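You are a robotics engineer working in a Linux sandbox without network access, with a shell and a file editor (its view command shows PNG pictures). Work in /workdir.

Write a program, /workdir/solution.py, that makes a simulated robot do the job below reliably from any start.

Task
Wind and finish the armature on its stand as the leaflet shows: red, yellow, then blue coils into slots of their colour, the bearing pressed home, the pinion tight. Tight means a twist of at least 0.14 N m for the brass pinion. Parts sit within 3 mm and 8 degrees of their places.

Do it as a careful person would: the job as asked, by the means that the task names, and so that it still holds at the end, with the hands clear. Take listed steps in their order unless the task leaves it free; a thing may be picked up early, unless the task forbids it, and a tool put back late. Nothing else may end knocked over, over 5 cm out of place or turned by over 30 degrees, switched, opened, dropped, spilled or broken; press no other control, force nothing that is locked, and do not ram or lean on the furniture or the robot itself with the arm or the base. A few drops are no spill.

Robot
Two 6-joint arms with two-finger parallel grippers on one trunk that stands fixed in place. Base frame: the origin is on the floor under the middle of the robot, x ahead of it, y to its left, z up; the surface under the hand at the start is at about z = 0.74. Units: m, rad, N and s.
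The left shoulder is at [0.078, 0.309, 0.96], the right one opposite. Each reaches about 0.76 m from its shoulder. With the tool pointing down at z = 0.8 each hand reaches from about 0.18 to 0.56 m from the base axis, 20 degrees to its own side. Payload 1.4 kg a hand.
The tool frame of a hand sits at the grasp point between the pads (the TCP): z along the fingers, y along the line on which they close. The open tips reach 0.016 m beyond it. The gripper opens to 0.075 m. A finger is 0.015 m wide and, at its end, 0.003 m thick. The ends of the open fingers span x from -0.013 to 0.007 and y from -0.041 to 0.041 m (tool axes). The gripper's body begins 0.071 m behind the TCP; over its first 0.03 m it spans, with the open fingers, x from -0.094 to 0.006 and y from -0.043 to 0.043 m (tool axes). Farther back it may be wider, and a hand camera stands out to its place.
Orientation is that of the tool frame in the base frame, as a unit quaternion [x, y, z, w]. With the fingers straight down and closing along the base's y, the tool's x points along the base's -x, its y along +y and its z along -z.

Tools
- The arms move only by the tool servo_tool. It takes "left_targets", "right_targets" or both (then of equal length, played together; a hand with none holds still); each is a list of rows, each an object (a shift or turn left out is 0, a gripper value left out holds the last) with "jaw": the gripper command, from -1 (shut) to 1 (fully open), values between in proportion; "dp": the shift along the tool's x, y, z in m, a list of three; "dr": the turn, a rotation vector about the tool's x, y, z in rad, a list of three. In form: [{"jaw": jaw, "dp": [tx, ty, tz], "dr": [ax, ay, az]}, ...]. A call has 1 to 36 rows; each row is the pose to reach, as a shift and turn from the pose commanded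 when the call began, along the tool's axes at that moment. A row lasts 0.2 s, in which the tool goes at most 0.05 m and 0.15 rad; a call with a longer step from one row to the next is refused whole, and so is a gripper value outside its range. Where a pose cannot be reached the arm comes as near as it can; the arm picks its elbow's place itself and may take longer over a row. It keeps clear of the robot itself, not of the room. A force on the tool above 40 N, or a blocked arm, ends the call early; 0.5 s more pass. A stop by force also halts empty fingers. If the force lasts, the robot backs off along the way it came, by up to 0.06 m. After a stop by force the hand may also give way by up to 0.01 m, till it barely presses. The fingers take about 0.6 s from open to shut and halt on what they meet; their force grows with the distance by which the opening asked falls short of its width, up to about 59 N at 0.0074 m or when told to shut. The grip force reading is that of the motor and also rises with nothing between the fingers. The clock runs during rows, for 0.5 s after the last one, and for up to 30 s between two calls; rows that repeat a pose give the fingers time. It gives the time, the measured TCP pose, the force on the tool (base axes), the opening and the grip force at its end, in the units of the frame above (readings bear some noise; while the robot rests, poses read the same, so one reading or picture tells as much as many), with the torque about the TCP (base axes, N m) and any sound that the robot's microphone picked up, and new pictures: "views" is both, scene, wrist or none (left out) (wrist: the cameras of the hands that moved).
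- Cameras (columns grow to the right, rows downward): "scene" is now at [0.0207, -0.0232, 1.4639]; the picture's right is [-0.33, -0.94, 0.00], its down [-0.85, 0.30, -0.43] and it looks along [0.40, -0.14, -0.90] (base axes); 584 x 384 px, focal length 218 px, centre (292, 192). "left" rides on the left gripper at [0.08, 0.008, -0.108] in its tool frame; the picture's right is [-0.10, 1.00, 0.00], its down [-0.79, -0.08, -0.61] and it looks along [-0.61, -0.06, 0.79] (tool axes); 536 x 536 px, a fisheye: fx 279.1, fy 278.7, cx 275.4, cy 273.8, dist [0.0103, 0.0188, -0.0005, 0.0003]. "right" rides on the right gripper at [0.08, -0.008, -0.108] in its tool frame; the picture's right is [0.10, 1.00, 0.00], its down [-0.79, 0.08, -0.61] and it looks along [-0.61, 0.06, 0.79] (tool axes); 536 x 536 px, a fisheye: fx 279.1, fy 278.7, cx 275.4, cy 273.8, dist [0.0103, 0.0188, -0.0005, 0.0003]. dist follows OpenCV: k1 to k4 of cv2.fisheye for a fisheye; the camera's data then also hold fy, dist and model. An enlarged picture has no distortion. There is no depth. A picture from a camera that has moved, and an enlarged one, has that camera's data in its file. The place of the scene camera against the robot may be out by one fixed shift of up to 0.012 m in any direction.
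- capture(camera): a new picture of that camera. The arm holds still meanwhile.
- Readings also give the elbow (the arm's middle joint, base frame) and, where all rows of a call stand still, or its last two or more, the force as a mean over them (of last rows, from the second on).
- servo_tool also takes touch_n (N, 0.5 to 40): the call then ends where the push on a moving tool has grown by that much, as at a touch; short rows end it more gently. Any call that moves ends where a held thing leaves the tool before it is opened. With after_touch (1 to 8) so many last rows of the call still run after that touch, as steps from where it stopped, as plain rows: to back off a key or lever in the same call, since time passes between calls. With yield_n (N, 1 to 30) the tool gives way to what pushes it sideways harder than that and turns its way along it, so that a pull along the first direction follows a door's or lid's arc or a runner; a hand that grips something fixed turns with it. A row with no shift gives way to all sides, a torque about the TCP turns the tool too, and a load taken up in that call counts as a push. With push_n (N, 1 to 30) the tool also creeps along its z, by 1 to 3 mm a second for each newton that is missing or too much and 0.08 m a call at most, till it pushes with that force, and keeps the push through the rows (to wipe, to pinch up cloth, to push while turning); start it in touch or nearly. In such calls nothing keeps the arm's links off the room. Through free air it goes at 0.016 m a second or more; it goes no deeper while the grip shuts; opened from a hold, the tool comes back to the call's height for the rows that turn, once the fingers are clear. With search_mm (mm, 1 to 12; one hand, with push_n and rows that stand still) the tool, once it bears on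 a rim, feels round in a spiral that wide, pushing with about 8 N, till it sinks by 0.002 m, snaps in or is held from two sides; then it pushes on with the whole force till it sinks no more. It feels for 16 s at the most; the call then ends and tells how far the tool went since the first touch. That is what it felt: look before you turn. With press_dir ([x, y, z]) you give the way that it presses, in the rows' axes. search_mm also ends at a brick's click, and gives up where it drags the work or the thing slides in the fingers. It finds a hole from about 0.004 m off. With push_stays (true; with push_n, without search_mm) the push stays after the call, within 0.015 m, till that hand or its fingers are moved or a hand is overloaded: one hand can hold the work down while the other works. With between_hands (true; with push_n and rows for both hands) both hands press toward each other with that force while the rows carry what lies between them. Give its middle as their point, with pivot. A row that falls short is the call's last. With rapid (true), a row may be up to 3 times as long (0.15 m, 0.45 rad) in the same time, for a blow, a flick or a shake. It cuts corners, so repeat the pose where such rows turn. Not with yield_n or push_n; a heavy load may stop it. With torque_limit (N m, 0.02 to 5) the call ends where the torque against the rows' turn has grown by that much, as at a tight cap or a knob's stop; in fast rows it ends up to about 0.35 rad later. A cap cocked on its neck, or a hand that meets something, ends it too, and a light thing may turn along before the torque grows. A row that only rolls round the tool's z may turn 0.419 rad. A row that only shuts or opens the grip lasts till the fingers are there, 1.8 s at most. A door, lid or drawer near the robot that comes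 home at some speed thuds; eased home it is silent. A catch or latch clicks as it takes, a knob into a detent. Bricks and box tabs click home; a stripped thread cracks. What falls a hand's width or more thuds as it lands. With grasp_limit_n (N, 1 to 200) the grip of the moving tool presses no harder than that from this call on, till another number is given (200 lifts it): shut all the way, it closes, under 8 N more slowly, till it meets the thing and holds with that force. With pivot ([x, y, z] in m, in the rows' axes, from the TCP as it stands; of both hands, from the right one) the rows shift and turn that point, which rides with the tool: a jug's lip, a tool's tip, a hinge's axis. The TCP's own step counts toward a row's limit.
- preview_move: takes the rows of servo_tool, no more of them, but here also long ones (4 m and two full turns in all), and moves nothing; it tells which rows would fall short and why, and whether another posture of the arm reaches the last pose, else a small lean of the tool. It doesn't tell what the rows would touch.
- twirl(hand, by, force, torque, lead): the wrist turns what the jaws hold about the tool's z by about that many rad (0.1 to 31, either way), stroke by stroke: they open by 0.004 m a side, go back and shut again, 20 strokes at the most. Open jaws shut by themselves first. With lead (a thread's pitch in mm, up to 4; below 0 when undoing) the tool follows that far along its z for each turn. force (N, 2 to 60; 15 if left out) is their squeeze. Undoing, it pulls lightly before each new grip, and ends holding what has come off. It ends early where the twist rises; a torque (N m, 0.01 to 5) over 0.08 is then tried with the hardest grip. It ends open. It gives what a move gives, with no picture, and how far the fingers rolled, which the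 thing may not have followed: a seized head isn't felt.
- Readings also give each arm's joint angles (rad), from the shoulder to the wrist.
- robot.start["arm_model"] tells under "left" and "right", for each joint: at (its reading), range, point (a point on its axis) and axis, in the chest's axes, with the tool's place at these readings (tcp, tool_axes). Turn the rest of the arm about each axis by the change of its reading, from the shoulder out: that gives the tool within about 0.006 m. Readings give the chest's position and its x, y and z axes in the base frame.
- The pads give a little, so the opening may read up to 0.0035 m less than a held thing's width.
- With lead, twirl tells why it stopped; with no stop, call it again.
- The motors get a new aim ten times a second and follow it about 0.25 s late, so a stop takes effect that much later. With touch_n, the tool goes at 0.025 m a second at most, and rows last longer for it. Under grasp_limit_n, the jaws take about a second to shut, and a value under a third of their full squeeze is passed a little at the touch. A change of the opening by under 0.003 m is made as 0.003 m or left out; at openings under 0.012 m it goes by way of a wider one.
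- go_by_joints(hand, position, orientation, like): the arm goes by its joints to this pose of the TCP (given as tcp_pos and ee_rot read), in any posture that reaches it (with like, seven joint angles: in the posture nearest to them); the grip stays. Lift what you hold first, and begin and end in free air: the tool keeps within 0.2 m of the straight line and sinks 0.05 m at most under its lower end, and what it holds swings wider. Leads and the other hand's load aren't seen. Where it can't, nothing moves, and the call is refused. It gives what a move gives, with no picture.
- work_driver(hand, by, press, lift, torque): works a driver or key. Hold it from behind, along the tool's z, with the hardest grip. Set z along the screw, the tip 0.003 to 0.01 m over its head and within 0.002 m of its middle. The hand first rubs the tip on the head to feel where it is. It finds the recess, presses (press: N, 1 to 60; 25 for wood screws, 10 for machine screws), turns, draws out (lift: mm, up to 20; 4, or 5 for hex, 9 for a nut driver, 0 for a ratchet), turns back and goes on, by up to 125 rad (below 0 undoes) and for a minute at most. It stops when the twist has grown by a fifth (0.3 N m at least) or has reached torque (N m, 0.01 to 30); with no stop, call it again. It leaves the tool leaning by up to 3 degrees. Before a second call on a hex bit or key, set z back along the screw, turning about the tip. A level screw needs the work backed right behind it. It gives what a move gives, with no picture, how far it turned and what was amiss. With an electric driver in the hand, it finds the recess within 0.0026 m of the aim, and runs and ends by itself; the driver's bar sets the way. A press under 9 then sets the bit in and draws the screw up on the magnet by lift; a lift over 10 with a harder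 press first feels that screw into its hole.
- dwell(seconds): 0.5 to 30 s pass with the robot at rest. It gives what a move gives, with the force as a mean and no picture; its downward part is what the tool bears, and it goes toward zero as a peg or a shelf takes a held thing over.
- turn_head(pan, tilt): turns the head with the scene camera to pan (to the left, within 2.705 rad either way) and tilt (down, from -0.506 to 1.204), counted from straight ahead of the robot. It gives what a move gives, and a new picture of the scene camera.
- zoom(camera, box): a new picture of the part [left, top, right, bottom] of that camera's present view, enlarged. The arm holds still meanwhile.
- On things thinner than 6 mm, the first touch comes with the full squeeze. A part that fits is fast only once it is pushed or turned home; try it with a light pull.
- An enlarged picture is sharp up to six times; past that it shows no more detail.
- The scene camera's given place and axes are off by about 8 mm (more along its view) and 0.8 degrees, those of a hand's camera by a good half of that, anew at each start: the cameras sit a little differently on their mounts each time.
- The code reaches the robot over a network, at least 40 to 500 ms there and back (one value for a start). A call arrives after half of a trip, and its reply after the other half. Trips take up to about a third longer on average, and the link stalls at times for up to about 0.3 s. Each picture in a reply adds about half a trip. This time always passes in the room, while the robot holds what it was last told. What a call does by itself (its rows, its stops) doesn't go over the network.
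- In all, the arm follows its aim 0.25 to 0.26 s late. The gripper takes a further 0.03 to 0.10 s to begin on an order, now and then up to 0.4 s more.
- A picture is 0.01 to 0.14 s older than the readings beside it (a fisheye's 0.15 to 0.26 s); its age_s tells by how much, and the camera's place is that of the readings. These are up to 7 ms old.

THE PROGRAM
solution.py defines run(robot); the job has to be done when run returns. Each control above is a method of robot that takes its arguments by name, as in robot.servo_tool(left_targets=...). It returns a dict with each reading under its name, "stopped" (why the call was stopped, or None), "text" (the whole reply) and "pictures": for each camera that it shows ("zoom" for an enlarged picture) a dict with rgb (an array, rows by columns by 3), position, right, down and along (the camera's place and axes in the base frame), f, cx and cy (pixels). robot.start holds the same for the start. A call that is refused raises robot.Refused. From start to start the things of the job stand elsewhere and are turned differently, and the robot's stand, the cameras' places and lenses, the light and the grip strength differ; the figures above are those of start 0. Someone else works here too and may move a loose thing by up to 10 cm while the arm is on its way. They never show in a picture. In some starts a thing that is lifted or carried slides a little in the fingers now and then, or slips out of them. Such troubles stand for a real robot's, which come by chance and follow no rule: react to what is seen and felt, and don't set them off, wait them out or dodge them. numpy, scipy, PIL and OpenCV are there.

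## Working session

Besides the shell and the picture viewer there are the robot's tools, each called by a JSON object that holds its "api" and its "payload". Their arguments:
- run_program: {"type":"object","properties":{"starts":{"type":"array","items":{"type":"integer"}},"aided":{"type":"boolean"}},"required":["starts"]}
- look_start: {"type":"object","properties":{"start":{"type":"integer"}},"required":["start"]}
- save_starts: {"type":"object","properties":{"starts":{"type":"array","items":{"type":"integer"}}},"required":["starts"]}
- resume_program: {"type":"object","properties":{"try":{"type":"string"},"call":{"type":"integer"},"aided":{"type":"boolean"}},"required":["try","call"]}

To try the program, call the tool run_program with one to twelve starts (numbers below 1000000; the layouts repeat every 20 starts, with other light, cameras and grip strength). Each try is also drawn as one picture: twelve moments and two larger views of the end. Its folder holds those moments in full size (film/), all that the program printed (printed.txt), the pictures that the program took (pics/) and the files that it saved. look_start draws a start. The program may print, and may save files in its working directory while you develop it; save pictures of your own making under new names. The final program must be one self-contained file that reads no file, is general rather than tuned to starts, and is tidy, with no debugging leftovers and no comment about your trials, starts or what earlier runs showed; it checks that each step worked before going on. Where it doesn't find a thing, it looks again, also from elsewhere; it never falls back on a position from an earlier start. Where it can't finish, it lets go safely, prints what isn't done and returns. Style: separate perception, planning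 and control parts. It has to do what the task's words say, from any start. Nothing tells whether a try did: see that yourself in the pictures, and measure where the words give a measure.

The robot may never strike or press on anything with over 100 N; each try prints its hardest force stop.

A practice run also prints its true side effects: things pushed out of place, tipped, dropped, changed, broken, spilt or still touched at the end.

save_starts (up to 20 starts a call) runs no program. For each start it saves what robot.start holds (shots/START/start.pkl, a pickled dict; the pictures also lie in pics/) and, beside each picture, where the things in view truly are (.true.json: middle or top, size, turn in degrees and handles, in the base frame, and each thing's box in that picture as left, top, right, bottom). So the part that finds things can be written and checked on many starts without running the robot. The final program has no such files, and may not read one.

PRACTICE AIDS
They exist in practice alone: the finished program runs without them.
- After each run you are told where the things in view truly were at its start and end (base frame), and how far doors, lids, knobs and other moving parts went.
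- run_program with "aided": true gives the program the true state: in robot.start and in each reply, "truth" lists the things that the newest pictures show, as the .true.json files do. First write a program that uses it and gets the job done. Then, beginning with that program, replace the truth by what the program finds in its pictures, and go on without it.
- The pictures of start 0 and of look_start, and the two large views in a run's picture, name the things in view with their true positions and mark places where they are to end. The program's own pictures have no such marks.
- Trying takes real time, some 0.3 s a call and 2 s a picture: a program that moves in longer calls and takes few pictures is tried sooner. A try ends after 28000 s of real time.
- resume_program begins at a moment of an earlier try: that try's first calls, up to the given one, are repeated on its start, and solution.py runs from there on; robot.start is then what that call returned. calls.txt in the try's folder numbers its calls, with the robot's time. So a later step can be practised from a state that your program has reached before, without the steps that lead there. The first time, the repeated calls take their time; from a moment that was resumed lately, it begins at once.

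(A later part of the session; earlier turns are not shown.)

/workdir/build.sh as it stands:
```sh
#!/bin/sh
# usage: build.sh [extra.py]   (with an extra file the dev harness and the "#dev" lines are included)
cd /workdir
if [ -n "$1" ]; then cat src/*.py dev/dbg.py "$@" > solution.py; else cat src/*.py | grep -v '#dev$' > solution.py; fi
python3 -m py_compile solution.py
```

```bash
cd /workdir && cat src/70_bench.py src/80_job.py
```

```text
# ======================================================================================
# The job: where things are, and looking for them
# ======================================================================================

class Bench:
    """What is known of the things on the bench, from the head's camera."""

    TILES = [(0.47, -0.3), (0.47, -0.02), (0.47, 0.2), (0.33, -0.45), (0.6, -0.45), (0.3, -0.15), (0.6, -0.15), (0.35, 0.3)]

    def __init__(self, robot):
        self.robot, self.obstacles = robot, Obstacles()
        self.places, self.coils, self.leaflet, self.camera = {}, {}, None, None
        self.obstacles.post("unseen", ORIGIN, (1000, 175))

    def turn_head(self, pan=-0.2, tilt=0.8):
        self.camera = Camera(self.robot, "scene", self.robot.turn_head(pan=pan, tilt=tilt)["pictures"]["scene"])

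    def note_leaflet(self):
        self.leaflet = find_leaflet(self.camera.look(np.array([0.55, -0.08, BENCH]), 0.36))
        if self.leaflet is not None:
            left, right = self.leaflet
            frame = upright(right, np.arctan2(*(left - right)[1::-1]))
            self.obstacles.walls("leaflet", frame, *[((0, -20 - 0.25 * top), (norm(left - right) / MM, -20 - 0.25 * top), 30, top)
                                                     for top in (40, 90, 150, 210, 280)])

    def could_stand(self, thing, eye, point):
        taken = [name for name in ("stand", "rack", "holder") if name in self.obstacles.groups and name != thing.name]
        free = all(self.obstacles.clearance(point[None], set(self.obstacles.groups) - {name}) > 0 for name in taken)
        foot = np.r_[point[:2], BENCH]
        return 0.18 < point[0] < 0.78 and abs(point[1]) < 0.7 and free and before_leaflet(self.leaflet, eye, foot)

    def survey(self, things, look=None, tiles=TILES, radius=0.17):
        """Looks over the bench for these things, with the head unless told otherwise; returns those not found."""
        missing, look = list(things), look or self.camera.look
        for x, y in tiles:
            if not missing:
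                break
            view = look(np.array([x, y, BENCH]), radius)
            for thing in list(missing):
                for guess, score in thing.sightings(view, partial(self.could_stand, thing, view.eye))[:2]:
                    if score > 0.45 and self.confirm(thing, guess, look):
                        missing.remove(thing)
                        break
        return missing

    def confirm(self, thing, guess, look):
        view = look(guess[:3, 3], thing.radius * 1.6 + 0.01)
        start, score = thing.best_heading(view, guess, 4 * MM) if not thing.squared else slide_onto(view, thing.shape, guess, 0.012)
        fit = fit_shape([view], thing.shape, start, spread(8, 0.7, 4), 3 * MM)
        log("  found", thing.name, mm(on_bench(view, fit.pose, thing.origin)[:3, 3]), "%.2f %.2f" % (score, fit.share))  #dev
        if score < 0.5 and fit.share < 0.5:
            return False
        self.note(thing, upright(on_bench(view, fit.pose, thing.origin)[:3, 3], wrap(heading_of(fit.pose), np.pi)))
        return True

    def note(self, thing, frame):
        self.places[thing.name] = frame
        if thing is STAND:
            self.obstacles.walls("stand", frame, *[((x, -45), (x, 45), 18, 14) for x in (-33, 0, 33)], ((0, 0), (0, 0), 21, 43))
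        elif thing is RACK:
            self.obstacles.walls("rack", frame, *[((x, -110), (x, 110), 19, RACK_TOP) for x in (-18, 18)])
        elif thing is CORE:
            top = (frame[2, 3] - BENCH) / MM
            self.obstacles.post("core", frame[:3, 3], (30, top), (7, top + 29), (5.5, top + 67))
            if "stand" not in self.places or norm((frame - self.places["stand"])[:2, 3]) > 0.04:
                self.obstacles.post("holder", frame[:3, 3], (26, 28))
        else:
            self.obstacles.post(thing.name, frame[:3, 3], (thing.radius / MM, thing.height / MM))

    def note_coil(self, place, name, bow):
        self.coils[place] = name, bow
        y = RACK_PLACES[place] + 2 * bow
        self.obstacles.walls(place, self.places["rack"], ((-21, y), (21, y), 4.5, RACK_FLOOR + COIL_HEIGHTS[name]))

    def free_places(self):
        return set(range(len(RACK_PLACES))) - set(self.coils)

    def survey_coils(self):
        rack = self.places["rack"]
        for place in list(self.coils):
            self.forget(place)
        for place, coil in find_coils(self.camera.look(rack[:3, 3] + 0.03 * Z, 0.095), rack).items():
            self.note_coil(place, *coil)

    def forget(self, name):
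        for record in (self.places, self.coils, self.obstacles.groups):
            record.pop(name, None)


# ======================================================================================
# The job: what the hands' cameras see of the work
# ======================================================================================

def seen(name, view, shape, guess, leeway, reach, least=0.4):
    """The pose of a thing near its guess; after a poor match it is sought farther aside, nearer and deeper."""
    fit, sight = locate(view, shape, guess, leeway, reach), unit(guess[:3, 3] - view.eye)
    for depth in (0, -0.01, 0.01):
        if fit.share < least + 0.15:
            other = locate(view, shape, shifted(guess, depth * sight), leeway, reach + 0.014)
            fit = other if other.share > fit.share + 0.1 else fit
    if fit.share < least:
        raise Mishap(f"the {name} is not seen where it should be")
    return fit.pose


def levelled(frame, height):
    """The frame set upright about the point at this height on its axis."""
    return upright(apply(frame, height * Z) - height * Z, heading_of(frame))


def cover(ring, height):
    """The cylinder, in millimetres, that a ring at this height hides."""
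    return ring.radius / MM, height / MM, (height + ring.height) / MM


def see_held(hand, name, view, shape, headings=(0,)):
    """Learns how a thing lies in the fingers, in which it may have slid, or tipped about the pads."""
    pads, best = pose(apply(hand.tool, 0.7 * TIP)), None
    for tip in np.array([0, 8, -8, 16, -16, 24, -24]) * DEG:
        guess = nudged(pads, np.r_[ORIGIN, tip * hand.tool[:3, 1]]) @ inverse(pads) @ hand.held
        starts = [slide_onto(view, shape, guess @ upright(ORIGIN, turn), 0.008 if tip else 0.004) for turn in headings]
        fit = locate(view, shape, max(starts, key=lambda match: match[1])[0], spread(3, 4, 3), 0.002)
        best = fit if best is None or fit.share > best.share else best
        if best.share > 0.55:
            break
    log("  in hand %.2f" % best.share, show(difference(best.pose, hand.held)))  #dev
    if best.share < 0.25:
        raise Mishap(f"the {name} is not seen in the fingers")
    hand.grasp = inverse(best.pose) @ hand.tool


# ======================================================================================
# The job: its steps
# ======================================================================================

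class Job:
    def __init__(self, robot):
        self.bench = Bench(robot)
        self.hands = self.left, self.right = [Hand(robot, side, self.bench.obstacles) for side in ("left", "right")]
        self.loose, self.mouths = [CORE, *RINGS], {name: coil_mouths(name) for name in COIL_COLOURS}
        self.taken, self.fitted = set(), []

    def steps(self):
        return ([("looking over the bench", self.prepare), ("the core in its stand", self.mount_core)]
                + [(f"the {name} coils", partial(self.wind, name)) for name in COIL_COLOURS]
                + [(f"the {ring.name}", partial(self.fit_ring, ring)) for ring in RINGS])

    def persist(self, step):
        """Does a step; after a mishap it lets go, looks over the bench and takes the step up anew."""
        for _ in range(6):
            try:
                return step()
            except Mishap as mishap:
                print("trying again:", mishap)
                self.stand_clear()
                self.look_again()
        raise Unfinished("it went amiss too often")

    def stand_clear(self):
        for hand in self.hands:
            hand.withdraw()

    def use(self, hand):
        for other in self.hands:
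            if other is not hand:
                other.park()
        return hand

    def look_again(self):
        bench = self.bench
        for thing in self.loose:
            bench.forget(thing.name)
        bench.survey(self.loose)
        if any(self.mouths.values()) and not bench.survey([RACK]):
            bench.survey_coils()

    def find(self, thing):
        """Where a thing stands; what the head does not see is sought with the hands' cameras."""
        bench = self.bench
        if thing.name not in bench.places:
            self.stand_clear()
            bench.survey([thing])
        for x, y in SEARCH_TILES:
            hand = self.left if y > 0 else self.right
            if thing.name in bench.places:
                return bench.places[thing.name]
            with suppress(Unfinished):
                self.use(hand).go(vantage(hand.kinematics, np.array([x, y, BENCH])))
                bench.survey([thing], hand.look, [(x, y)], 0.13)
        raise Unfinished(f"the {thing.name} is nowhere to be seen")

    def prepare(self):
        bench = self.bench
        for hand in self.hands:
            hand.park()
        bench.turn_head()
        bench.note_leaflet()
        bench.survey((STAND, RACK, CORE))
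        for thing in (STAND, RACK, CORE):
            self.find(thing)
        bench.survey_coils()
        bench.survey(RINGS)
        bench.forget("unseen")
        for hand, landmarks in ((self.left, (STAND, RACK)), (self.right, (STAND, CORE))):
            self.calibrate(self.use(hand), landmarks)

    def calibrate(self, hand, landmarks):
        """Brings a hand's readings into line with what the head has seen; a poor sight is taken anew from aside."""
        for thing, reach in zip(landmarks, (0.04, 0.015)):
            known = self.find(thing)
            for turn in (0, 25, -25):
                heading = hand.kinematics.bearing(known[:3, 3]) + turn * DEG
                tip = np.r_[known[:2, 3], 0.90 if thing is CORE else 0.84] - 0.05 * radial(heading)
                hand.go(nearest_pose(hand.kinematics, hand_at(tip, heading, 20 * DEG)))
                if not hand.fingers_seen:
                    hand.find_fingers()
                view = hand.look(known[:3, 3], thing.radius + reach + (0.075 if thing is RACK else 0.012))
                fit = locate_landmark(view, thing.shape, known, reach)
                log("  calibrate", hand.side, thing.name, "%.2f" % fit.share, show(difference(fit.pose, known)))  #dev
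                if fit.share > 0.55 and hand.fingers_seen:
                    hand.calibrate(fit.pose, known)
                    break
            else:
                raise Mishap(f"the {hand.side} camera does not see both its fingers and the {thing.name}")

    def mount_core(self):
        bench, core, stand = self.bench, self.find(CORE), self.find(STAND)
        hand, grasp, way_round = plan_core(self.hands, core, shifted(stand, SEAT * Z))
        log("--- core", hand.side, round(facing(core @ grasp) / DEG), round(facing(stand @ way_round @ grasp) / DEG))  #dev
        self.use(hand).go(shifted(core @ grasp, 0.045 * Z), hand.OPEN)
        for height in (0.02, 0):
            core = seen("core", hand.look(core[:3, 3] - 0.01 * Z, 0.042), core_shape, core, spread(8, 1.5, 2), 0.008)
            hand.slide(shifted(core @ grasp, height * Z))
        hand.grip("core", 60 * MM, 40)
        bench.forget("core")
        hand.lift(grasp, CORE_POINTS, 0.06, CORE_WEIGHT)
        hand.go(shifted(stand @ way_round @ grasp, (SEAT + 0.055) * Z))

        def sight(hidden):
            nonlocal stand
            stand = seen("stand", hand.look(stand[:3, 3] + 0.03 * Z, 0.1), stand_shape, stand, spread(8, 1.5, 2), 0.012)
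            see_held(hand, "core", hand.look(hand.tool[:3, 3], 0.042), core_shape)
            log("  core over stand", show(difference(inverse(stand @ way_round) @ hand.held, pose(SEAT * Z))))  #dev
            return shifted(levelled(stand, 0.03) @ way_round @ hand.grasp, (SEAT + SOCKET_DEPTH) * Z)

        hand.insert("core", sight, CORE_END, 0.055 - SOCKET_DEPTH, 0.016, 1.3 * MM)
        hand.slide(shifted(sight(0.016), -(SOCKET_DEPTH + 0.004) * Z), learn=0)
        if (sight(SOCKET_DEPTH) - hand.tool)[2, 3] < SOCKET_DEPTH - 8 * MM:
            raise Mishap("the core does not go down in its stand")
        hand.release(hand.OPEN)
        seat = shifted(stand, SEAT * Z) @ way_round
        core = seen("core", hand.look(hand.tool[:3, 3], 0.042), core_shape, seat, spread(5, 2, 2), 0.008)
        off = difference(core, seat)
        log("  core seated", show(off))  #dev
        if off[2] > 1.5 * MM or norm(off[3:5]) > 2 * DEG or abs(off[5]) > 6 * DEG:
            raise Mishap("the core does not sit in its stand")
        bench.note(CORE, shifted(bench.places["stand"], SEAT * Z))
        self.loose.remove(CORE)
        hand.rise(0.03)

    def wind(self, name):
        mouths = self.mouths[name]
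        if sum(coil[0] == name for coil in self.bench.coils.values()) < len(mouths):
            hand = self.hover(0.045)
            mouths[:] = [mouth for mouth in mouths if not self.coil_is_home(hand, name, self.bench.places["core"], mouth)]
        if sum(coil[0] == name for coil in self.bench.coils.values()) < len(mouths):
            raise Unfinished(f"a {name} coil is missing")
        while mouths:
            for carry in plan_winding(self.hands, self.bench, name, mouths):
                log("---", name, carry.place, carry.into, carry.hand.side, round(180 - lean_of(carry.grasp) / DEG), "%.1f" % carry.score)  #dev
                hand = self.use(carry.hand)
                self.take_coil(hand, carry.place, carry.grasp)
                if isinstance(carry.into, int):
                    self.insert_coil(hand, name, mouths[carry.into])
                    del mouths[carry.into]
                else:
                    self.rack_coil(hand, name, *carry.into)
                hand.rise(0.03)

    def hover(self, height):
        """Brings a hand to where it sees the armature, its fingertips at this height over the slots."""
        core = self.bench.places["core"][:3, 3]
        hand = min(self.hands, key=lambda hand: norm(hand.kinematics.points[0] - core))
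        bearing = hand.kinematics.bearing(core)
        self.use(hand).go(nearest_pose(hand.kinematics, hand_at(core + height * Z, bearing, 15 * DEG)), hand.OPEN)
        return hand

    def take_coil(self, hand, place, grasp):
        name, bow = self.bench.coils[place]
        coil, middle = self.bench.places["rack"] @ in_rack(place, bow), COIL_HEIGHTS[name] * MM - 0.015
        hand.go(shifted(coil @ grasp, 0.035 * Z), COIL_OPENING)
        see = lambda reach: seen("coil", hand.look(apply(coil, middle * Z), 0.045), racked_coil(name), coil, spread(8, 3, 3), reach)
        coil = see(0.012)
< truncated lines 294-297 >
...sp)
        rep(hand, coil @ grasp, "  at coil")  #dev
        hand.line_up(lambda: coil @ grasp, lambda: TIP, 2.5 * MM)
        hand.grip("coil", COIL_WIDTH, 20)
        self.bench.forget(place)
        hand.lift(grasp, coil_points(name), 0.03, put_back=partial(self.rack_coil, hand, name, place, bow))

    def enter_coil(self, hand, name, shape, target, mouth, depth, tolerance):
        """Lowers the held coil's legs into the holes at this pose of a target; returns the target's pose."""
        def sight(hidden):
            nonlocal target
            low, high = apply(target @ mouth, -0.015 * Z), apply(hand.held, COIL_HEIGHTS[name] * MM * Z)
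            view = hand.look((low + high) / 2, 0.028 + 0.32 * norm(high - low))
            target = seen("coil's place", view, shape, target, spread(8, 1.5, 2), 0.008, 0.33)
            see_held(hand, "coil", view, partial(coil_shape, name, hidden / MM))
            log("  coil in mouth", show(difference(inverse(target @ mouth) @ hand.held, np.eye(4))))  #dev
            return target @ mouth @ hand.grasp

        hand.go(target @ mouth @ COIL_HOVER @ hand.grasp)
        hand.insert(f"{name} coil", sight, ORIGIN, COIL_HOVER[2, 3], depth, tolerance)
        hand.release(COIL_OPENING)
        return target

    def insert_coil(self, hand, name, mouth):
        core = self.enter_coil(hand, name, wound_core(name), self.bench.places["core"], mouth, COIL_ENTRY, 1.0 * MM)
        self.bench.obstacles.post("coils", core[:3, 3], (25, (SEAT - COIL_DEPTH) / MM + COIL_HEIGHTS[name]))
        if not self.coil_is_home(hand, name, core, mouth):
            raise Mishap(f"the {name} coil is not down in its slots")

    def coil_is_home(self, hand, name, core, mouth):
        view = hand.look(core[:3, 3] + 0.005 * Z, 0.042)
        core = seen("core", view, wound_core(name), core, spread(6, 1, 1), 0.008)
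        coil = locate(view, partial(coil_shape, name, COIL_DEPTH / MM), core @ mouth @ pose(-COIL_DEPTH * Z), spread((1, 1, 8), 2, 2), 0.006)
        off = difference(inverse(core @ mouth) @ coil.pose, pose(-COIL_DEPTH * Z))
        log("  coil seated %.2f" % coil.share, show(off))  #dev
        return coil.share > 0.24 and off[2] < 3.5 * MM and norm(off[:2]) < 4 * MM

    def rack_coil(self, hand, name, place, bow):
        shape = partial(rack_shape, self.bench.free_places())
        self.enter_coil(hand, name, shape, self.bench.places["rack"], rack_mouth(place, bow), 12 * MM, 1.2 * MM)
        self.bench.note_coil(place, name, bow)

    def fit_ring(self, ring):
        core, height = self.bench.places["core"], None
        if ring in self.taken:
            hand = self.hover(0.085)
            core, height = self.seek_on_shaft(hand, core, ring)
        if height is None:
            hand, tilt, on_bench, at_shaft = plan_ring(self.hands, ring, self.find(ring), core)
            log("---", ring.name, hand.side, round(tilt / DEG), round(on_bench / DEG), round(at_shaft / DEG))  #dev
            self.take_ring(self.use(hand), ring, tilt, on_bench)
            hand.go(over(core, 0.082, hand.grasp, at_shaft))
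            core, height = self.lower_ring(hand, ring, core, np.inf)
        self.bench.forget(ring.name)
        for _ in range(4):
            if height > RING_RESTS[ring]:
                self.grip_on_shaft(hand, core, ring, height)
                core, height = self.lower_ring(hand, ring, core, height + 2.5 * MM)
        if height > RING_RESTS[ring]:
            raise Mishap(f"the {ring.name} has not gone down the shaft")
        if ring is BEARING:
            self.press_home(hand, core, ring, height)
        if ring is PINION:
            hand = self.screw_tight(hand, core, ring, height)
        if ring is not BAND:
            self.straighten(hand, core, ring)
        self.loose.remove(ring)
        self.fitted.append(cover(ring, RING_SEATS[ring]))
        hand.rise(0.04)

    def take_ring(self, hand, ring, tilt, heading):
        frame, opening = self.bench.places[ring.name], ring_opening(ring)
        tool = lambda height: hand_at(frame[:3, 3] + (RING_GRIPS[ring] + height) * Z, heading, tilt)
        hand.go(tool(0.035), opening)
        for height, reach in ((0.012, 0.016), (0, 0.005)):
            view = hand.look(frame[:3, 3] + ring.height / 2 * Z, ring.radius * 1.1 + reach)
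            frame = seen(ring.name, view, ring.shape, ring.best_heading(view, frame, reach)[0], spread(6, 1, 5), 0.002)
            log("  ring at", mm(frame[:3, 3]), "%.1f" % (lean_of(frame) / DEG))  #dev
            hand.settle(tool(height), 1.2 * MM + height)
        rep(hand, tool(0), "  at ring")  #dev
        middle = apply(inverse(hand.tool), frame[:3, 3]) * (1, 0, 1)
        grasp = inverse(upright(apply(hand.tool, middle), heading_of(frame))) @ hand.tool
        hand.grip(ring.name, 2 * ring.radius, ring_squeeze(ring))
        self.bench.forget(ring.name)
        self.taken.add(ring)
        hand.lift(grasp, ring_points(ring), 0.03)
        see_held(hand, ring.name, hand.look(hand.held[:3, 3], max(0.024, 1.2 * ring.radius)), ring.shape, ring.headings)

    def see_armature(self, hand, core, ring, height=None):
        """The armature's pose and a close picture of the ring at this height on it, or else in the fingers."""
        near = hand.held[:3, 3] if height is None else apply(core, (height + ring.height / 2) * Z)
        wide, close = hand.look(apply(core, 0.025 * Z), 0.055), hand.look(near, max(0.024, 1.25 * ring.radius))
        if height is None:
            see_held(hand, ring.name, close, ring.shape, ring.headings)
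            height = (inverse(core) @ hand.held)[2, 3]
        shape = partial(armature_shape, self.fitted + [cover(ring, height)])
        rough = seen("armature", wide, shape, core, spread(6, 0.5, 2), 0.008, 0.3)
        return fit_shape([wide, close], shape, core, spread(6, 0.5, 2), 0.7 * MM, rough).pose, close

    def match_on_shaft(self, hand, core, ring, height):
        """How well a ring is seen on the shaft round about this height, the armature's pose and the ring's height."""
        core, close = self.see_armature(hand, core, ring, height)
        shape, guess = partial(on_shaft, ring.shape), core @ pose(height * Z)
        starts = [slide_onto(close, shape, guess @ upright(rise * Z, turn), 0.002)
                  for rise in np.arange(-6, 11, 2) * MM for turn in ring.headings]
        fit = locate(close, shape, max(starts, key=lambda match: match[1])[0], spread(3, 0.5, 5), 0.002)
        log("  on shaft %.2f" % fit.share, mm((inverse(core) @ fit.pose)[:3, 3]), "core", show(difference(core, self.bench.places["core"])))  #dev
        return fit.share, core, (inverse(core) @ fit.pose)[2, 3]

    def see_on_shaft(self, hand, core, ring, height):
        share, core, height = self.match_on_shaft(hand, core, ring, height)
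        if share < 0.3:
            raise Mishap(f"the {ring.name} is not seen on the shaft")
        return core, height

    def seek_on_shaft(self, hand, core, ring):
        """The armature's pose and a ring's height on it, wherever it may have come to rest; None if it is not on."""
        best = 0.3, core, None
        for height in (RING_RESTS[ring] - 2 * MM, *(entry - 4 * MM for entry, _ in RING_GATES[ring][::-1])):
            if best[0] < 0.45:
                best = max(best, self.match_on_shaft(hand, core, ring, height), key=lambda match: match[0])
        if best[2] is not None:
            top = (SEAT + best[2] + ring.height) / MM
            self.bench.obstacles.post(f"fitted {ring.name}", self.bench.places["core"][:3, 3], (ring.radius / MM, top))
        return best[1:]

    def grip_on_shaft(self, hand, core, ring, height):
        frame = core @ pose(height * Z)
        hand.settle(pose(apply(frame, RING_GRIPS[ring] * Z) - hand.tool[:3, :3] @ TIP, hand.tool[:3, :3]), 1.2 * MM)
        hand.grip(ring.name, 2 * ring.radius, 15)
        hand.grasp, hand.load = inverse(frame) @ hand.tool, ring_points(ring)

    def lower_ring(self, hand, ring, core, below):
        """Brings the held ring down, lining it up above each place below this height where the shaft widens.

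        Lets go, and returns the armature's pose and the ring's height on it.
        """
        core, passed = self.see_armature(hand, core, ring)[0], True
        for entry, tolerance in RING_GATES[ring]:
            if passed and entry < below:
                hand.slide(over(core, entry + 4.5 * MM, hand.grasp, facing(hand.tool)))
                core, passed = self.pass_gate(hand, ring, core, entry, tolerance, 8 if entry == TOP else 3)
                if entry == TOP and not passed:
                    raise Mishap(f"the {ring.name} does not go over the shaft")
                hand.put_back = None
        if passed:
            hand.slide(over(core, RING_DROPS[ring], hand.grasp, facing(hand.tool)), learn=0)
        hand.release(ring_opening(ring))
        core, height = self.seek_on_shaft(hand, core, ring)
        if height is None:
            raise Mishap(f"the {ring.name} is not seen on the shaft")
        return core, height

    def pass_gate(self, hand, ring, core, entry, tolerance, tries):
        """Eases the held ring down past this height; where it catches, it tries a little to each side."""
        for attempt in range(tries):
            if attempt:
                hand.dip(hand.held[:3, 3], -5 * MM)
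            offset = 0.35 * MM * np.sqrt(max(attempt - 1, 0)) * radial(facing(hand.tool) + 2.4 * (attempt - 2))
            core, gap = self.aim_ring(hand, ring, core, entry, offset, tolerance)
            for _ in range(2):
                if gap > -1.5 * MM:
                    hand.dip(hand.held[:3, 3], gap + 3.5 * MM)
                    core, _ = self.see_armature(hand, core, ring)
                    gap = (inverse(core) @ hand.held)[2, 3] - entry
                    log("  dipped", mm((inverse(core) @ hand.held)[:3, 3]), "gap %.1f" % (gap / MM), "lean", np.degrees(core[:2, 2]))  #dev
            if gap < -1.5 * MM:
                return core, True
        return core, False

    def aim_ring(self, hand, ring, core, entry, offset, tolerance):
        """Holds the ring where a dip of the arm lands it on the axis; returns the armature's pose and the gap."""
        for attempt in range(10):
            core, _ = self.see_armature(hand, core, ring)
            bottom, on_core = hand.held[:3, 3], inverse(core) @ hand.held
            gap = on_core[2, 3] - entry
            landing = hand.kinematics.forward(hand.dipped(bottom, gap)) @ inverse(hand.grasp)
            miss = apply(core, entry * Z) + offset - landing[:3, 3]
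            log("  on core", mm(on_core[:3, 3]), "tip %.1f" % (lean_of(on_core) / DEG), "gap %.1f miss" % (gap / MM), mm(miss), "lean", np.degrees(core[:2, 2]))  #dev
            if gap < -1.5 * MM:
                return core, gap
            if lean_of(on_core) > 3 * DEG or norm(miss[:2]) > 4 * MM or not 1 * MM < gap < 8 * MM:
                hand.slide(over(core, entry + 4.5 * MM, hand.grasp, facing(hand.tool)))
            elif norm(miss[:2]) > tolerance * max(1, attempt / 2.5):
                hand.trim(bottom, miss, tolerance)
            else:
                return core, gap
        raise Mishap(f"the {ring.name} does not come to rest over the shaft")

    def straighten(self, hand, core, ring):
        """Sets the armature upright, by a ring on its shaft, if it has come to lean in its socket."""
        for _ in range(4):
            core, height = self.see_on_shaft(hand, core, ring, RING_SEATS[ring])
            if lean_of(core) < 1.5 * DEG:
                return
            self.grip_on_shaft(hand, core, ring, height)
            tip = apply(hand.tool, TIP)
            hand.trim(tip, (SOCKET_FLOOR - tip[2]) * core[:3, 2] * (1, 1, 0), 0.6 * MM)
            hand.release(ring_opening(ring))
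        raise Mishap("the armature leans in its stand")

    def press_home(self, hand, core, ring, height):
        """Presses a ring down with the fingertips' corners, one at each side of the shaft."""
        for force in (24, 28, 32, 35):
            axes, top = hand_axes(facing(hand.tool), 10 * DEG), apply(core, (height + ring.height) * Z)
            goal = pose(top + 3.5 * MM * Z - axes @ CORNER, axes)
            hand.set_jaw(ring_opening(ring), 3)
            hand.settle(goal, 1.5 * MM)
            hand.line_up(lambda: goal, lambda: CORNER, 0.8 * MM)
            hand.set_jaw(12.5 * MM, 3)
            corner = apply(hand.tool, CORNER)
            hand.dip(corner, corner[2] - top[2] + 3 * MM)
            snapped = hand.push(force)
            log("  pushed", force, mm(apply(hand.tool, CORNER) - top), hand.force)  #dev
            hand.dip(corner, -6 * MM)
            hand.set_jaw(ring_opening(ring), 3)
            core, height = self.see_on_shaft(hand, core, ring, height)
            if height < RING_SEATS[ring] + (1.2 if snapped else 0.6 if force > 30 else 0) * MM:
                return
        raise Mishap(f"the {ring.name} does not go home")

    def screw_tight(self, hand, core, ring, height):
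        """Runs a ring down its thread under a light grip, then turns it under a hard one till it is tight."""
        tip = lambda: apply(core, (height + 7 * MM) * Z)
        turner, first, last = plan_strokes(self.hands, tip())
        if turner is not hand:
            hand.rise(0.04)
            hand = self.use(turner)
            hand.go(hand_at(tip() + 0.025 * Z, (first + last) / 2, SCREW_TILT), SCREW_OPENING)
            core, height = self.see_on_shaft(hand, core, ring, height)
        hand.settle(hand_at(tip(), facing(hand.tool), SCREW_TILT), 1.5 * MM)
        before = np.inf
        for _ in range(int(12 * np.pi / (first - last))):
            hand.swing(apply(hand.tool, TIP), first - facing(hand.tool))
            core, height = self.see_on_shaft(hand, core, ring, height)
            goal = hand_at(tip(), first, SCREW_TILT)
            log("  tip off", mm(apply(hand.tool, TIP) - tip()))  #dev
            hand.line_up(lambda: goal, lambda: TIP, 1.5 * MM, 2.5 * MM)
            if height < RING_SEATS[ring] + (1.2 if height > before - 0.1 * MM else 0.3) * MM:
                hand.grip(ring.name, 2 * ring.radius, 55)
                tight = hand.twist(apply(hand.tool, TIP), last - first, TIGHT)
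            else:
                hand.grip(ring.name, 2 * ring.radius, 10)
                hand.swing(apply(hand.tool, TIP), last - first)
                tight = False
            hand.release(SCREW_OPENING)
            if tight:
                return hand
            before = height
        raise Mishap(f"the {ring.name} does not come tight")


def run(robot):
    job = Job(robot)
    steps = job.steps()
    try:
        while steps:
            job.persist(steps[0][1])
            steps.pop(0)
    except Exception as reason:
        log(traceback.format_exc()[-1500:])  #dev
        print(f"stopped, since {reason}; not done: {', '.join(name for name, _ in steps)}")
    with suppress(Unfinished, robot.Refused):
        job.stand_clear()
```

```bash
cd /workdir && sed -n 196,214p src/80_job.py && cat dev/dbg.py dev/full.py dev/rest.py dev/drop.py dev/e39.py && cat dev/dv.py | head -80
```

```text
        self.use(hand).go(nearest_pose(hand.kinematics, hand_at(core + height * Z, bearing, 15 * DEG)), hand.OPEN)
        return hand

    def take_coil(self, hand, place, grasp):
        name, bow = self.bench.coils[place]
        coil, middle = self.bench.places["rack"] @ in_rack(place, bow), COIL_HEIGHTS[name] * MM - 0.015
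        hand.go(shifted(coil @ grasp, 0.035 * Z), COIL_OPENING)
        see = lambda reach: seen("coil", hand.look(apply(coil, middle * Z), 0.045), racked_coil(name), coil, spread(8, 3, 3), reach)
        coil = see(0.012)
        hand.slide(shifted(coil @ grasp, 0.012 * Z))
        with suppress(Mishap):  # from this low, taller coils may hide it
            coil = see(0.004)
        hand.slide(coil @ grasp)
        rep(hand, coil @ grasp, "  at coil")  #dev
        hand.line_up(lambda: coil @ grasp, lambda: TIP, 2.5 * MM)
        hand.grip("coil", COIL_WIDTH, 20)
        self.bench.forget(place)
        hand.lift(grasp, coil_points(name), 0.03, put_back=partial(self.rack_coil, hand, name, place, bow))

# ---- development harness (not part of the final program)
import pickle,io,os,time,traceback
np.set_printoptions(precision=2,suppress=True,linewidth=200)
class Proxy:
    def __init__(s,robot,calls=0): s.robot=robot; s.calls=calls; s.start=robot.start; s.Refused=robot.Refused; s.truth={}
    def __getattr__(s,name):
        f=getattr(s.robot,name)
        def call(**k):
            s.calls+=1; r=f(**k)
            for t in (r.get('truth') or []): s.truth.setdefault(t['name'],[]); 
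            if r.get('truth'): s.last_truth=r['truth']
            if 'zoom' in (r.get('pictures') or {}): s.rgb=r['pictures']['zoom']['rgb']
            with open('replies.txt','a') as fh: fh.write('[%d] %s %s\n%s\n'%(s.calls,name,{a:(len(b) if a.endswith('targets') else b) for a,b in k.items()},r['text']))
            if r.get('stopped'): print('   [%d] STOPPED %s'%(s.calls,r['stopped']))
            if r.get('heard'): print('   [%d] heard %s'%(s.calls,r['heard']))
            return r
        return call
PX=None
class _P(pickle.Pickler):
    def persistent_id(s,o):
        if isinstance(o,Proxy): return 'PX'
        if isinstance(o,Thing) or (callable(o) and getattr(o,'__name__',None) in globals() and globals()[o.__name__] is o and getattr(o,'__module__',None)==__name__):
            return next((k for k,v in globals().items() if v is o),None)
class _U(pickle.Unpickler):
    def persistent_load(s,k): return globals()[k]
def checkpoint(name,job):
    with open('ck_%s.pkl'%name,'wb') as f: _P(f).dump((PX.calls,job))
    print('== checkpoint',name,'call',PX.calls)
def restore(robot,path):
    global PX
    PX=Proxy(robot); PX.calls,job=_U(open(path,'rb')).load(); return job
def begin(robot):
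    global PX
    PX=Proxy(robot); return PX
def mm(v): return np.round(np.asarray(v)*1e3,1)
def show(d): return '%s %s'%(mm(d[:3]),np.round(np.degrees(d[3:]),1))
def log(*a): print('[%d]'%PX.calls,*a)
def _overlay(view,shape,frame):
    im=np.clip(view.rgb*(150/max(60,np.median(view.rgb))),0,255).astype(np.uint8)
    p=Probes(view,shape,frame); p.scan(5); m=p.misses(frame) if len(p.points) else []
    for uv,x in zip(p.pixels,m):
        cv2.circle(im,tuple(np.rint(uv*8).astype(int)),9,(0,255,0) if abs(x)<1.2 else (255,160,0) if abs(x)<6 else (255,0,255),-1,cv2.LINE_AA,3)
    return im
_locate=locate
def locate(view,shape,guess,leeway,reach):
    fit=_locate(view,shape,guess,leeway,reach); name=getattr(shape,'func',shape).__name__[:-6]
    os.makedirs('fits',exist_ok=True)
    cv2.imwrite('fits/%03d_%s.jpg'%(PX.calls,name),_overlay(view,shape,fit.pose)[...,::-1],[1,92])
    with open('fits/%03d_%s.pkl'%(PX.calls,name),'wb') as f: _P(f).dump((view.pose,PX.calls,shape,guess,leeway,reach,fit.pose))
    with open('fits/log.txt','a') as f: f.write('[%d] %s share %.2f off %s doubt %s\n'%(PX.calls,name,fit.share,show(difference(fit.pose,guess)),show(fit.doubt)))
    return fit
class J: pass
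def rep(a,goal,tag):
    log(tag,show(difference(goal,a.tool)),'dq',mm(a.aim-a.joints),'F',a.force,'w %.1f'%(a.width*1e3))
_follow=Arm.follow
def _f(s,path,opening=None,learn=0.0):
    q0=s.joints.copy(); leads={k:v.copy() for k,v in s.leads.items()}; path=list(path)
    try: _follow(s,path,opening,learn)
    finally:
        with open('moves.pkl','ab') as f: pickle.dump((PX.calls,s.side,q0,np.array(path),s.joints.copy(),leads,s.weight,learn,s.aim.copy()),f)
Arm.follow=_f
def keep(name,v): pickle.dump((v.rgb.astype(np.float16),v.pose,v.focal,v.centre),open('%s.pkl'%name,'wb'))
_look=Camera.look
def _l(s,point,radius):
    v=_look(s,point,radius); os.makedirs('views',exist_ok=True)
    pickle.dump((s.white,v.pose,v.focal,v.centre,cv2.imencode('.png',PX.rgb)[1]),open('views/%03d.pkl'%PX.calls,'wb')); return v
Camera.look=_l
import sys,builtins
def log(*a):
    with open('log.txt','a') as f: builtins.print('[%d]'%PX.calls,*a,file=f)
    if VERBOSE: builtins.print('[%d]'%PX.calls,*a)
VERBOSE=False
def print(*a,**k):
    if k: return builtins.print(*a,**k)
    log(*a)
    if not VERBOSE and not str(a[0]).startswith('=='): builtins.print('[%d]'%PX.calls,*a)
_run=run
_persist=Job.persist
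def _p(s,step):
    r=_persist(s,step); n=getattr(step,'args',None); n=(n[0] if isinstance(n[0],str) else n[0].name) if n else step.__name__
    checkpoint(n,s); return r
Job.persist=_p
def run(robot):
    try: _run(begin(robot))
    except Exception: print(traceback.format_exc()[-1200:])
def carry_on(robot,path,skip):
    job=restore(robot,path)
    for h in job.hands: h.set_jaw(None)
    steps=job.steps()[skip:]
    try:
        while steps:
            job.persist(steps[0][1]); steps.pop(0)
    except (Unfinished,robot.Refused) as reason: print('stopped',reason); print(traceback.format_exc()[-900:])
    job.stand_clear()
_persist=Job.persist
def _p(s,step):
    r=_persist(s,step); n=getattr(step,'args',None); n=(n[0] if isinstance(n[0],str) else n[0].name) if n else step.__name__
    checkpoint(n,s); return r
Job.persist=_p
def drop_coil(job,place,where=None):
    b=job.bench; name,bow=b.coils[place]; coil=b.places['rack']@in_rack(place,bow)
    opts=[(rating(h,lifted(coil@coil_grasp(name,s,t),0,0.02,0.055),COIL_OPENING,(place,'rack')),i,s,t) for i,h in enumerate(job.hands) for s in (1,-1) for t in (20,28,36)]
    if where=='core':
        c=plan_winding(job.hands,b,name,job.mouths[name])[0]; hand=job.use(c.hand); job.take_coil(hand,c.place,c.grasp)
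        hand.go(b.places['core']@job.mouths[name][0 if not isinstance(c.into,int) else c.into]@COIL_HOVER@hand.grasp)
    else:
        _,i,s,t=max(opts); hand=job.use(job.hands[i]); job.take_coil(hand,place,coil_grasp(name,s,t))
        if where is not None:
            hand.rise(0.05); hand.go(pose(np.array(where),hand.tool[:3,:3]))
    hand.release(COIL_OPENING); hand.rise(0.04)
def drop_ring(job,ring,height):
    hand,tilt,a,b=plan_ring(job.hands,ring,job.find(ring),job.bench.places['core'])
    job.take_ring(job.use(hand),ring,tilt,a)
    if height: hand.rise(height)
    hand.release(ring_opening(ring)); hand.rise(0.04)
def record(job,spots):
    job.stand_clear(); b=job.bench
    for x,y in b.TILES[:3]: b.camera.look(np.array([x,y,BENCH]),0.17); log('head',x,y)
    seen_={}
    for x,y in spots:
        hand=job.left if y>0 else job.right
        job.use(hand).go(vantage(hand.kinematics,np.array([x,y,BENCH]))); hand.look(np.array([x,y,BENCH]),0.13); log('hand',x,y)
    job.stand_clear(); checkpoint('dropped',job)
def topple_coil(job,place,shift,turn=0):
    b=job.bench; name,bow=b.coils[place]; coil=b.places['rack']@in_rack(place,bow)
    opts=[(rating(h,lifted(coil@coil_grasp(name,s,t),0,0.02,0.055),COIL_OPENING,(place,'rack')),i,s,t) for i,h in enumerate(job.hands) for s in (1,-1) for t in (20,28,36)]
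    _,i,s,t=max(opts); hand=job.use(job.hands[i]); job.take_coil(hand,place,coil_grasp(name,s,t))
    hand.slide(nudged(hand.tool,np.r_[np.array(shift)*MM,0,0,turn*DEG]))
    hand.release(COIL_OPENING); hand.rise(0.05)
def topple_ring(job,ring,tilt):
    p=job.find(ring)[:3,3]; hand=job.use(job.right); h=hand.kinematics.bearing(p)+75*DEG
    job.take_ring(hand,ring,45*DEG,h); hand.rise(0.02)
    hand.go(hand_at(p+0.06*Z,h,tilt*DEG)); hand.slide(hand_at(p+0.018*Z,h,tilt*DEG))
    hand.release(ring_opening(ring)); hand.rise(0.04)
def run(robot):
    job=restore(robot,'/workdir/runs/057_start63/ck_dropped.pkl')
    for h in job.hands: h.set_jaw(None)
    job.bench.survey_coils(); job.bench.survey([PINION,COLLAR])
    topple_coil(job,1,(6,5,0),10); topple_coil(job,3,(0,7,0)); topple_coil(job,5,(-8,-6,0),-15)
    try: topple_ring(job,PINION,-25)
    except Unfinished as e: print(e); job.stand_clear()
    record(job,[(0.25,0.15),(0.5,0.22),(0.45,0.08),(0.25,-0.1),(0.58,-0.42)])
# dev helpers: loads src modules into one namespace
import glob,pickle,json,os,sys
for _f in sorted(glob.glob('/workdir/src/*.py')): exec(compile(open(_f).read(),_f,'exec'))
np.set_printoptions(precision=3,suppress=True,linewidth=200)
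def loadpic(path):
    if path.endswith('.pkl'): return pickle.load(open(path,'rb'))
    d=json.load(open(path[:-4]+'.json')); d={k:(np.array(v) if isinstance(v,list) else v) for k,v in d.items()}
    d['rgb']=cv2.imread(path)[...,::-1].copy(); return d
def overlay(view,items,scale=2,gain=1.3,crop=None):
    im=np.clip(view.rgb*gain,0,255).astype(np.uint8)
    im=cv2.resize(im,None,fx=scale,fy=scale,interpolation=cv2.INTER_CUBIC)
    allp=[]
    for shape,frame in items:
        p=Probes(view,shape,frame); p.scan(5); m=p.misses(frame) if len(p.points) else []
        for uv,mm in zip(p.pixels,m):
            c=(0,255,0) if abs(mm)<1.2 else (255,160,0) if abs(mm)<6 else (255,0,255)
            cv2.circle(im,tuple(np.rint(((uv+0.5)*scale-0.5)*8).astype(int)),int(8*1.2),c,-1,cv2.LINE_AA,3)
        allp.append(p.pixels)
    if crop and sum(map(len,allp)):
        a=np.vstack(allp)*scale; lo=np.maximum(a.min(0)-crop,0).astype(int); hi=(a.max(0)+crop).astype(int)
        im=im[lo[1]:hi[1],lo[0]:hi[0]]
    return im
def sheet(ims,out='/workdir/view/a.png',cols=3,size=None,labels=None):
    if size: ims=[cv2.resize(i,None,fx=size/max(i.shape[:2]),fy=size/max(i.shape[:2]),interpolation=cv2.INTER_AREA) for i in ims]
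    h=max(i.shape[0] for i in ims); w=max(i.shape[1] for i in ims); rows=(len(ims)+cols-1)//cols
    M=np.zeros((h*rows,w*cols,3),np.uint8)
    for k,i in enumerate(ims):
        M[k//cols*h:k//cols*h+i.shape[0],k%cols*w:k%cols*w+i.shape[1]]=i
        if labels: cv2.putText(M,str(labels[k]),(k%cols*w+3,k//cols*h+14),0,0.45,(255,255,0),1,cv2.LINE_AA)
    cv2.imwrite(out,M[...,::-1])
def loadview(path):
    rgb,p,f,c=pickle.load(open(path,'rb')); v=View.__new__(View); v.rgb=rgb.astype(np.float32); v.pose=p; v.focal=f; v.centre=c; v.dist=None; v.size=np.array(v.rgb.shape[1::-1]); return v
class _U(pickle.Unpickler):
    def persistent_load(s,k): return globals().get(k)
    def find_class(s,m,n):
        return globals()[n] if n in globals() and not m.startswith(('numpy','functools')) else super().find_class(m,n)
def loadck(path): return _U(open(path,'rb')).load()
def rundir(run): return glob.glob('/workdir/runs/%s*'%run)[0]
def getview(run,call):
    w,p,f,c,png=pickle.load(open(rundir(run)+'/views/%03d.pkl'%call,'rb'))
    v=View(dict(rgb=cv2.imdecode(png,1),position=p[:3,3],right=p[:3,0],down=p[:3,1],along=p[:3,2],f=f[0],fy=f[1],cx=c[0]+0.5,cy=c[1]+0.5),w); return v
def getfit(run,call,name): return loadck(rundir(run)+'/fits/%03d_%s.pkl'%(call,name))[2:]
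def show(d): return '%s %s'%(np.round(d[:3]*1e3,2),np.round(np.degrees(d[3:]),2))
```

```bash
cd /workdir && ls runs | tail -30 && cat dev/sumlog.py && du -sh runs && df -h . | tail -1
```

```text
051_start53
052_start41
053_start50
054_start40
054_start41
054_start52
054_start54
054_start55
054_start56
054_start57
054_start58
054_start59
054_start60
054_start61
054_start62
055_start40
056_start54
056_start55
056_start63
056_start64
056_start65
056_start66
056_start67
056_start68
056_start69
056_start70
056_start71
056_start72
057_start63
058_start63
# usage: sumlog.py RUN : one summary per start
import sys,glob,re
for d in sorted(glob.glob('/workdir/runs/%s_start*'%sys.argv[1]),key=lambda d:int(d.split('start')[1])):
    try: L=open(d+'/log.txt').read().splitlines()
    except Exception as e: print(d,e); continue
    ck=[l.split()[3] for l in L if '== checkpoint' in l]
    tw=[l.split()[2] for l in L if 'twist' in l]
    sh=[float(m[1]) for l in L if (m:=re.search(r'in hand ([\d.]+)',l))]
    cs=[m[1] for l in L if (m:=re.search(r'coil seated ([\d.]+)',l))]
    on=[m[1] for l in L if (m:=re.search(r'on shaft ([\d.]+)',l))]
    print(d.split('/')[-1],'last',ck[-1:] ,'twist',tw[-1:],len(tw),'minhand',min(sh or [0]),'coil',min(cs or ['-']),'shaft',min(on or ['-']),'dips',sum('dipped' in l for l in L),'aims',sum('on core' in l for l in L),'pushes',sum('pushed' in l for l in L))
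    for l in L:
        m=re.search(r'in hand [\d.]+ \[(.*?)\] \[(.*?)\]',l)
        if m and (max(abs(float(x)) for x in m[1].split())>2.0 or max(abs(float(x)) for x in m[2].split()[:2])>4) or re.search('FINGERS|STOPPED|trying|stopped|Trace|heard (?!snap)',l): print('     ',l[:170])
20G	runs
/dev/vda        252G   22G   60G  27% /
```

```bash
cd /workdir && rm -rf runs/0[0-3]* runs/04* && ./build.sh dev/full.py && du -sh runs
```

```text
9.0G	runs
```

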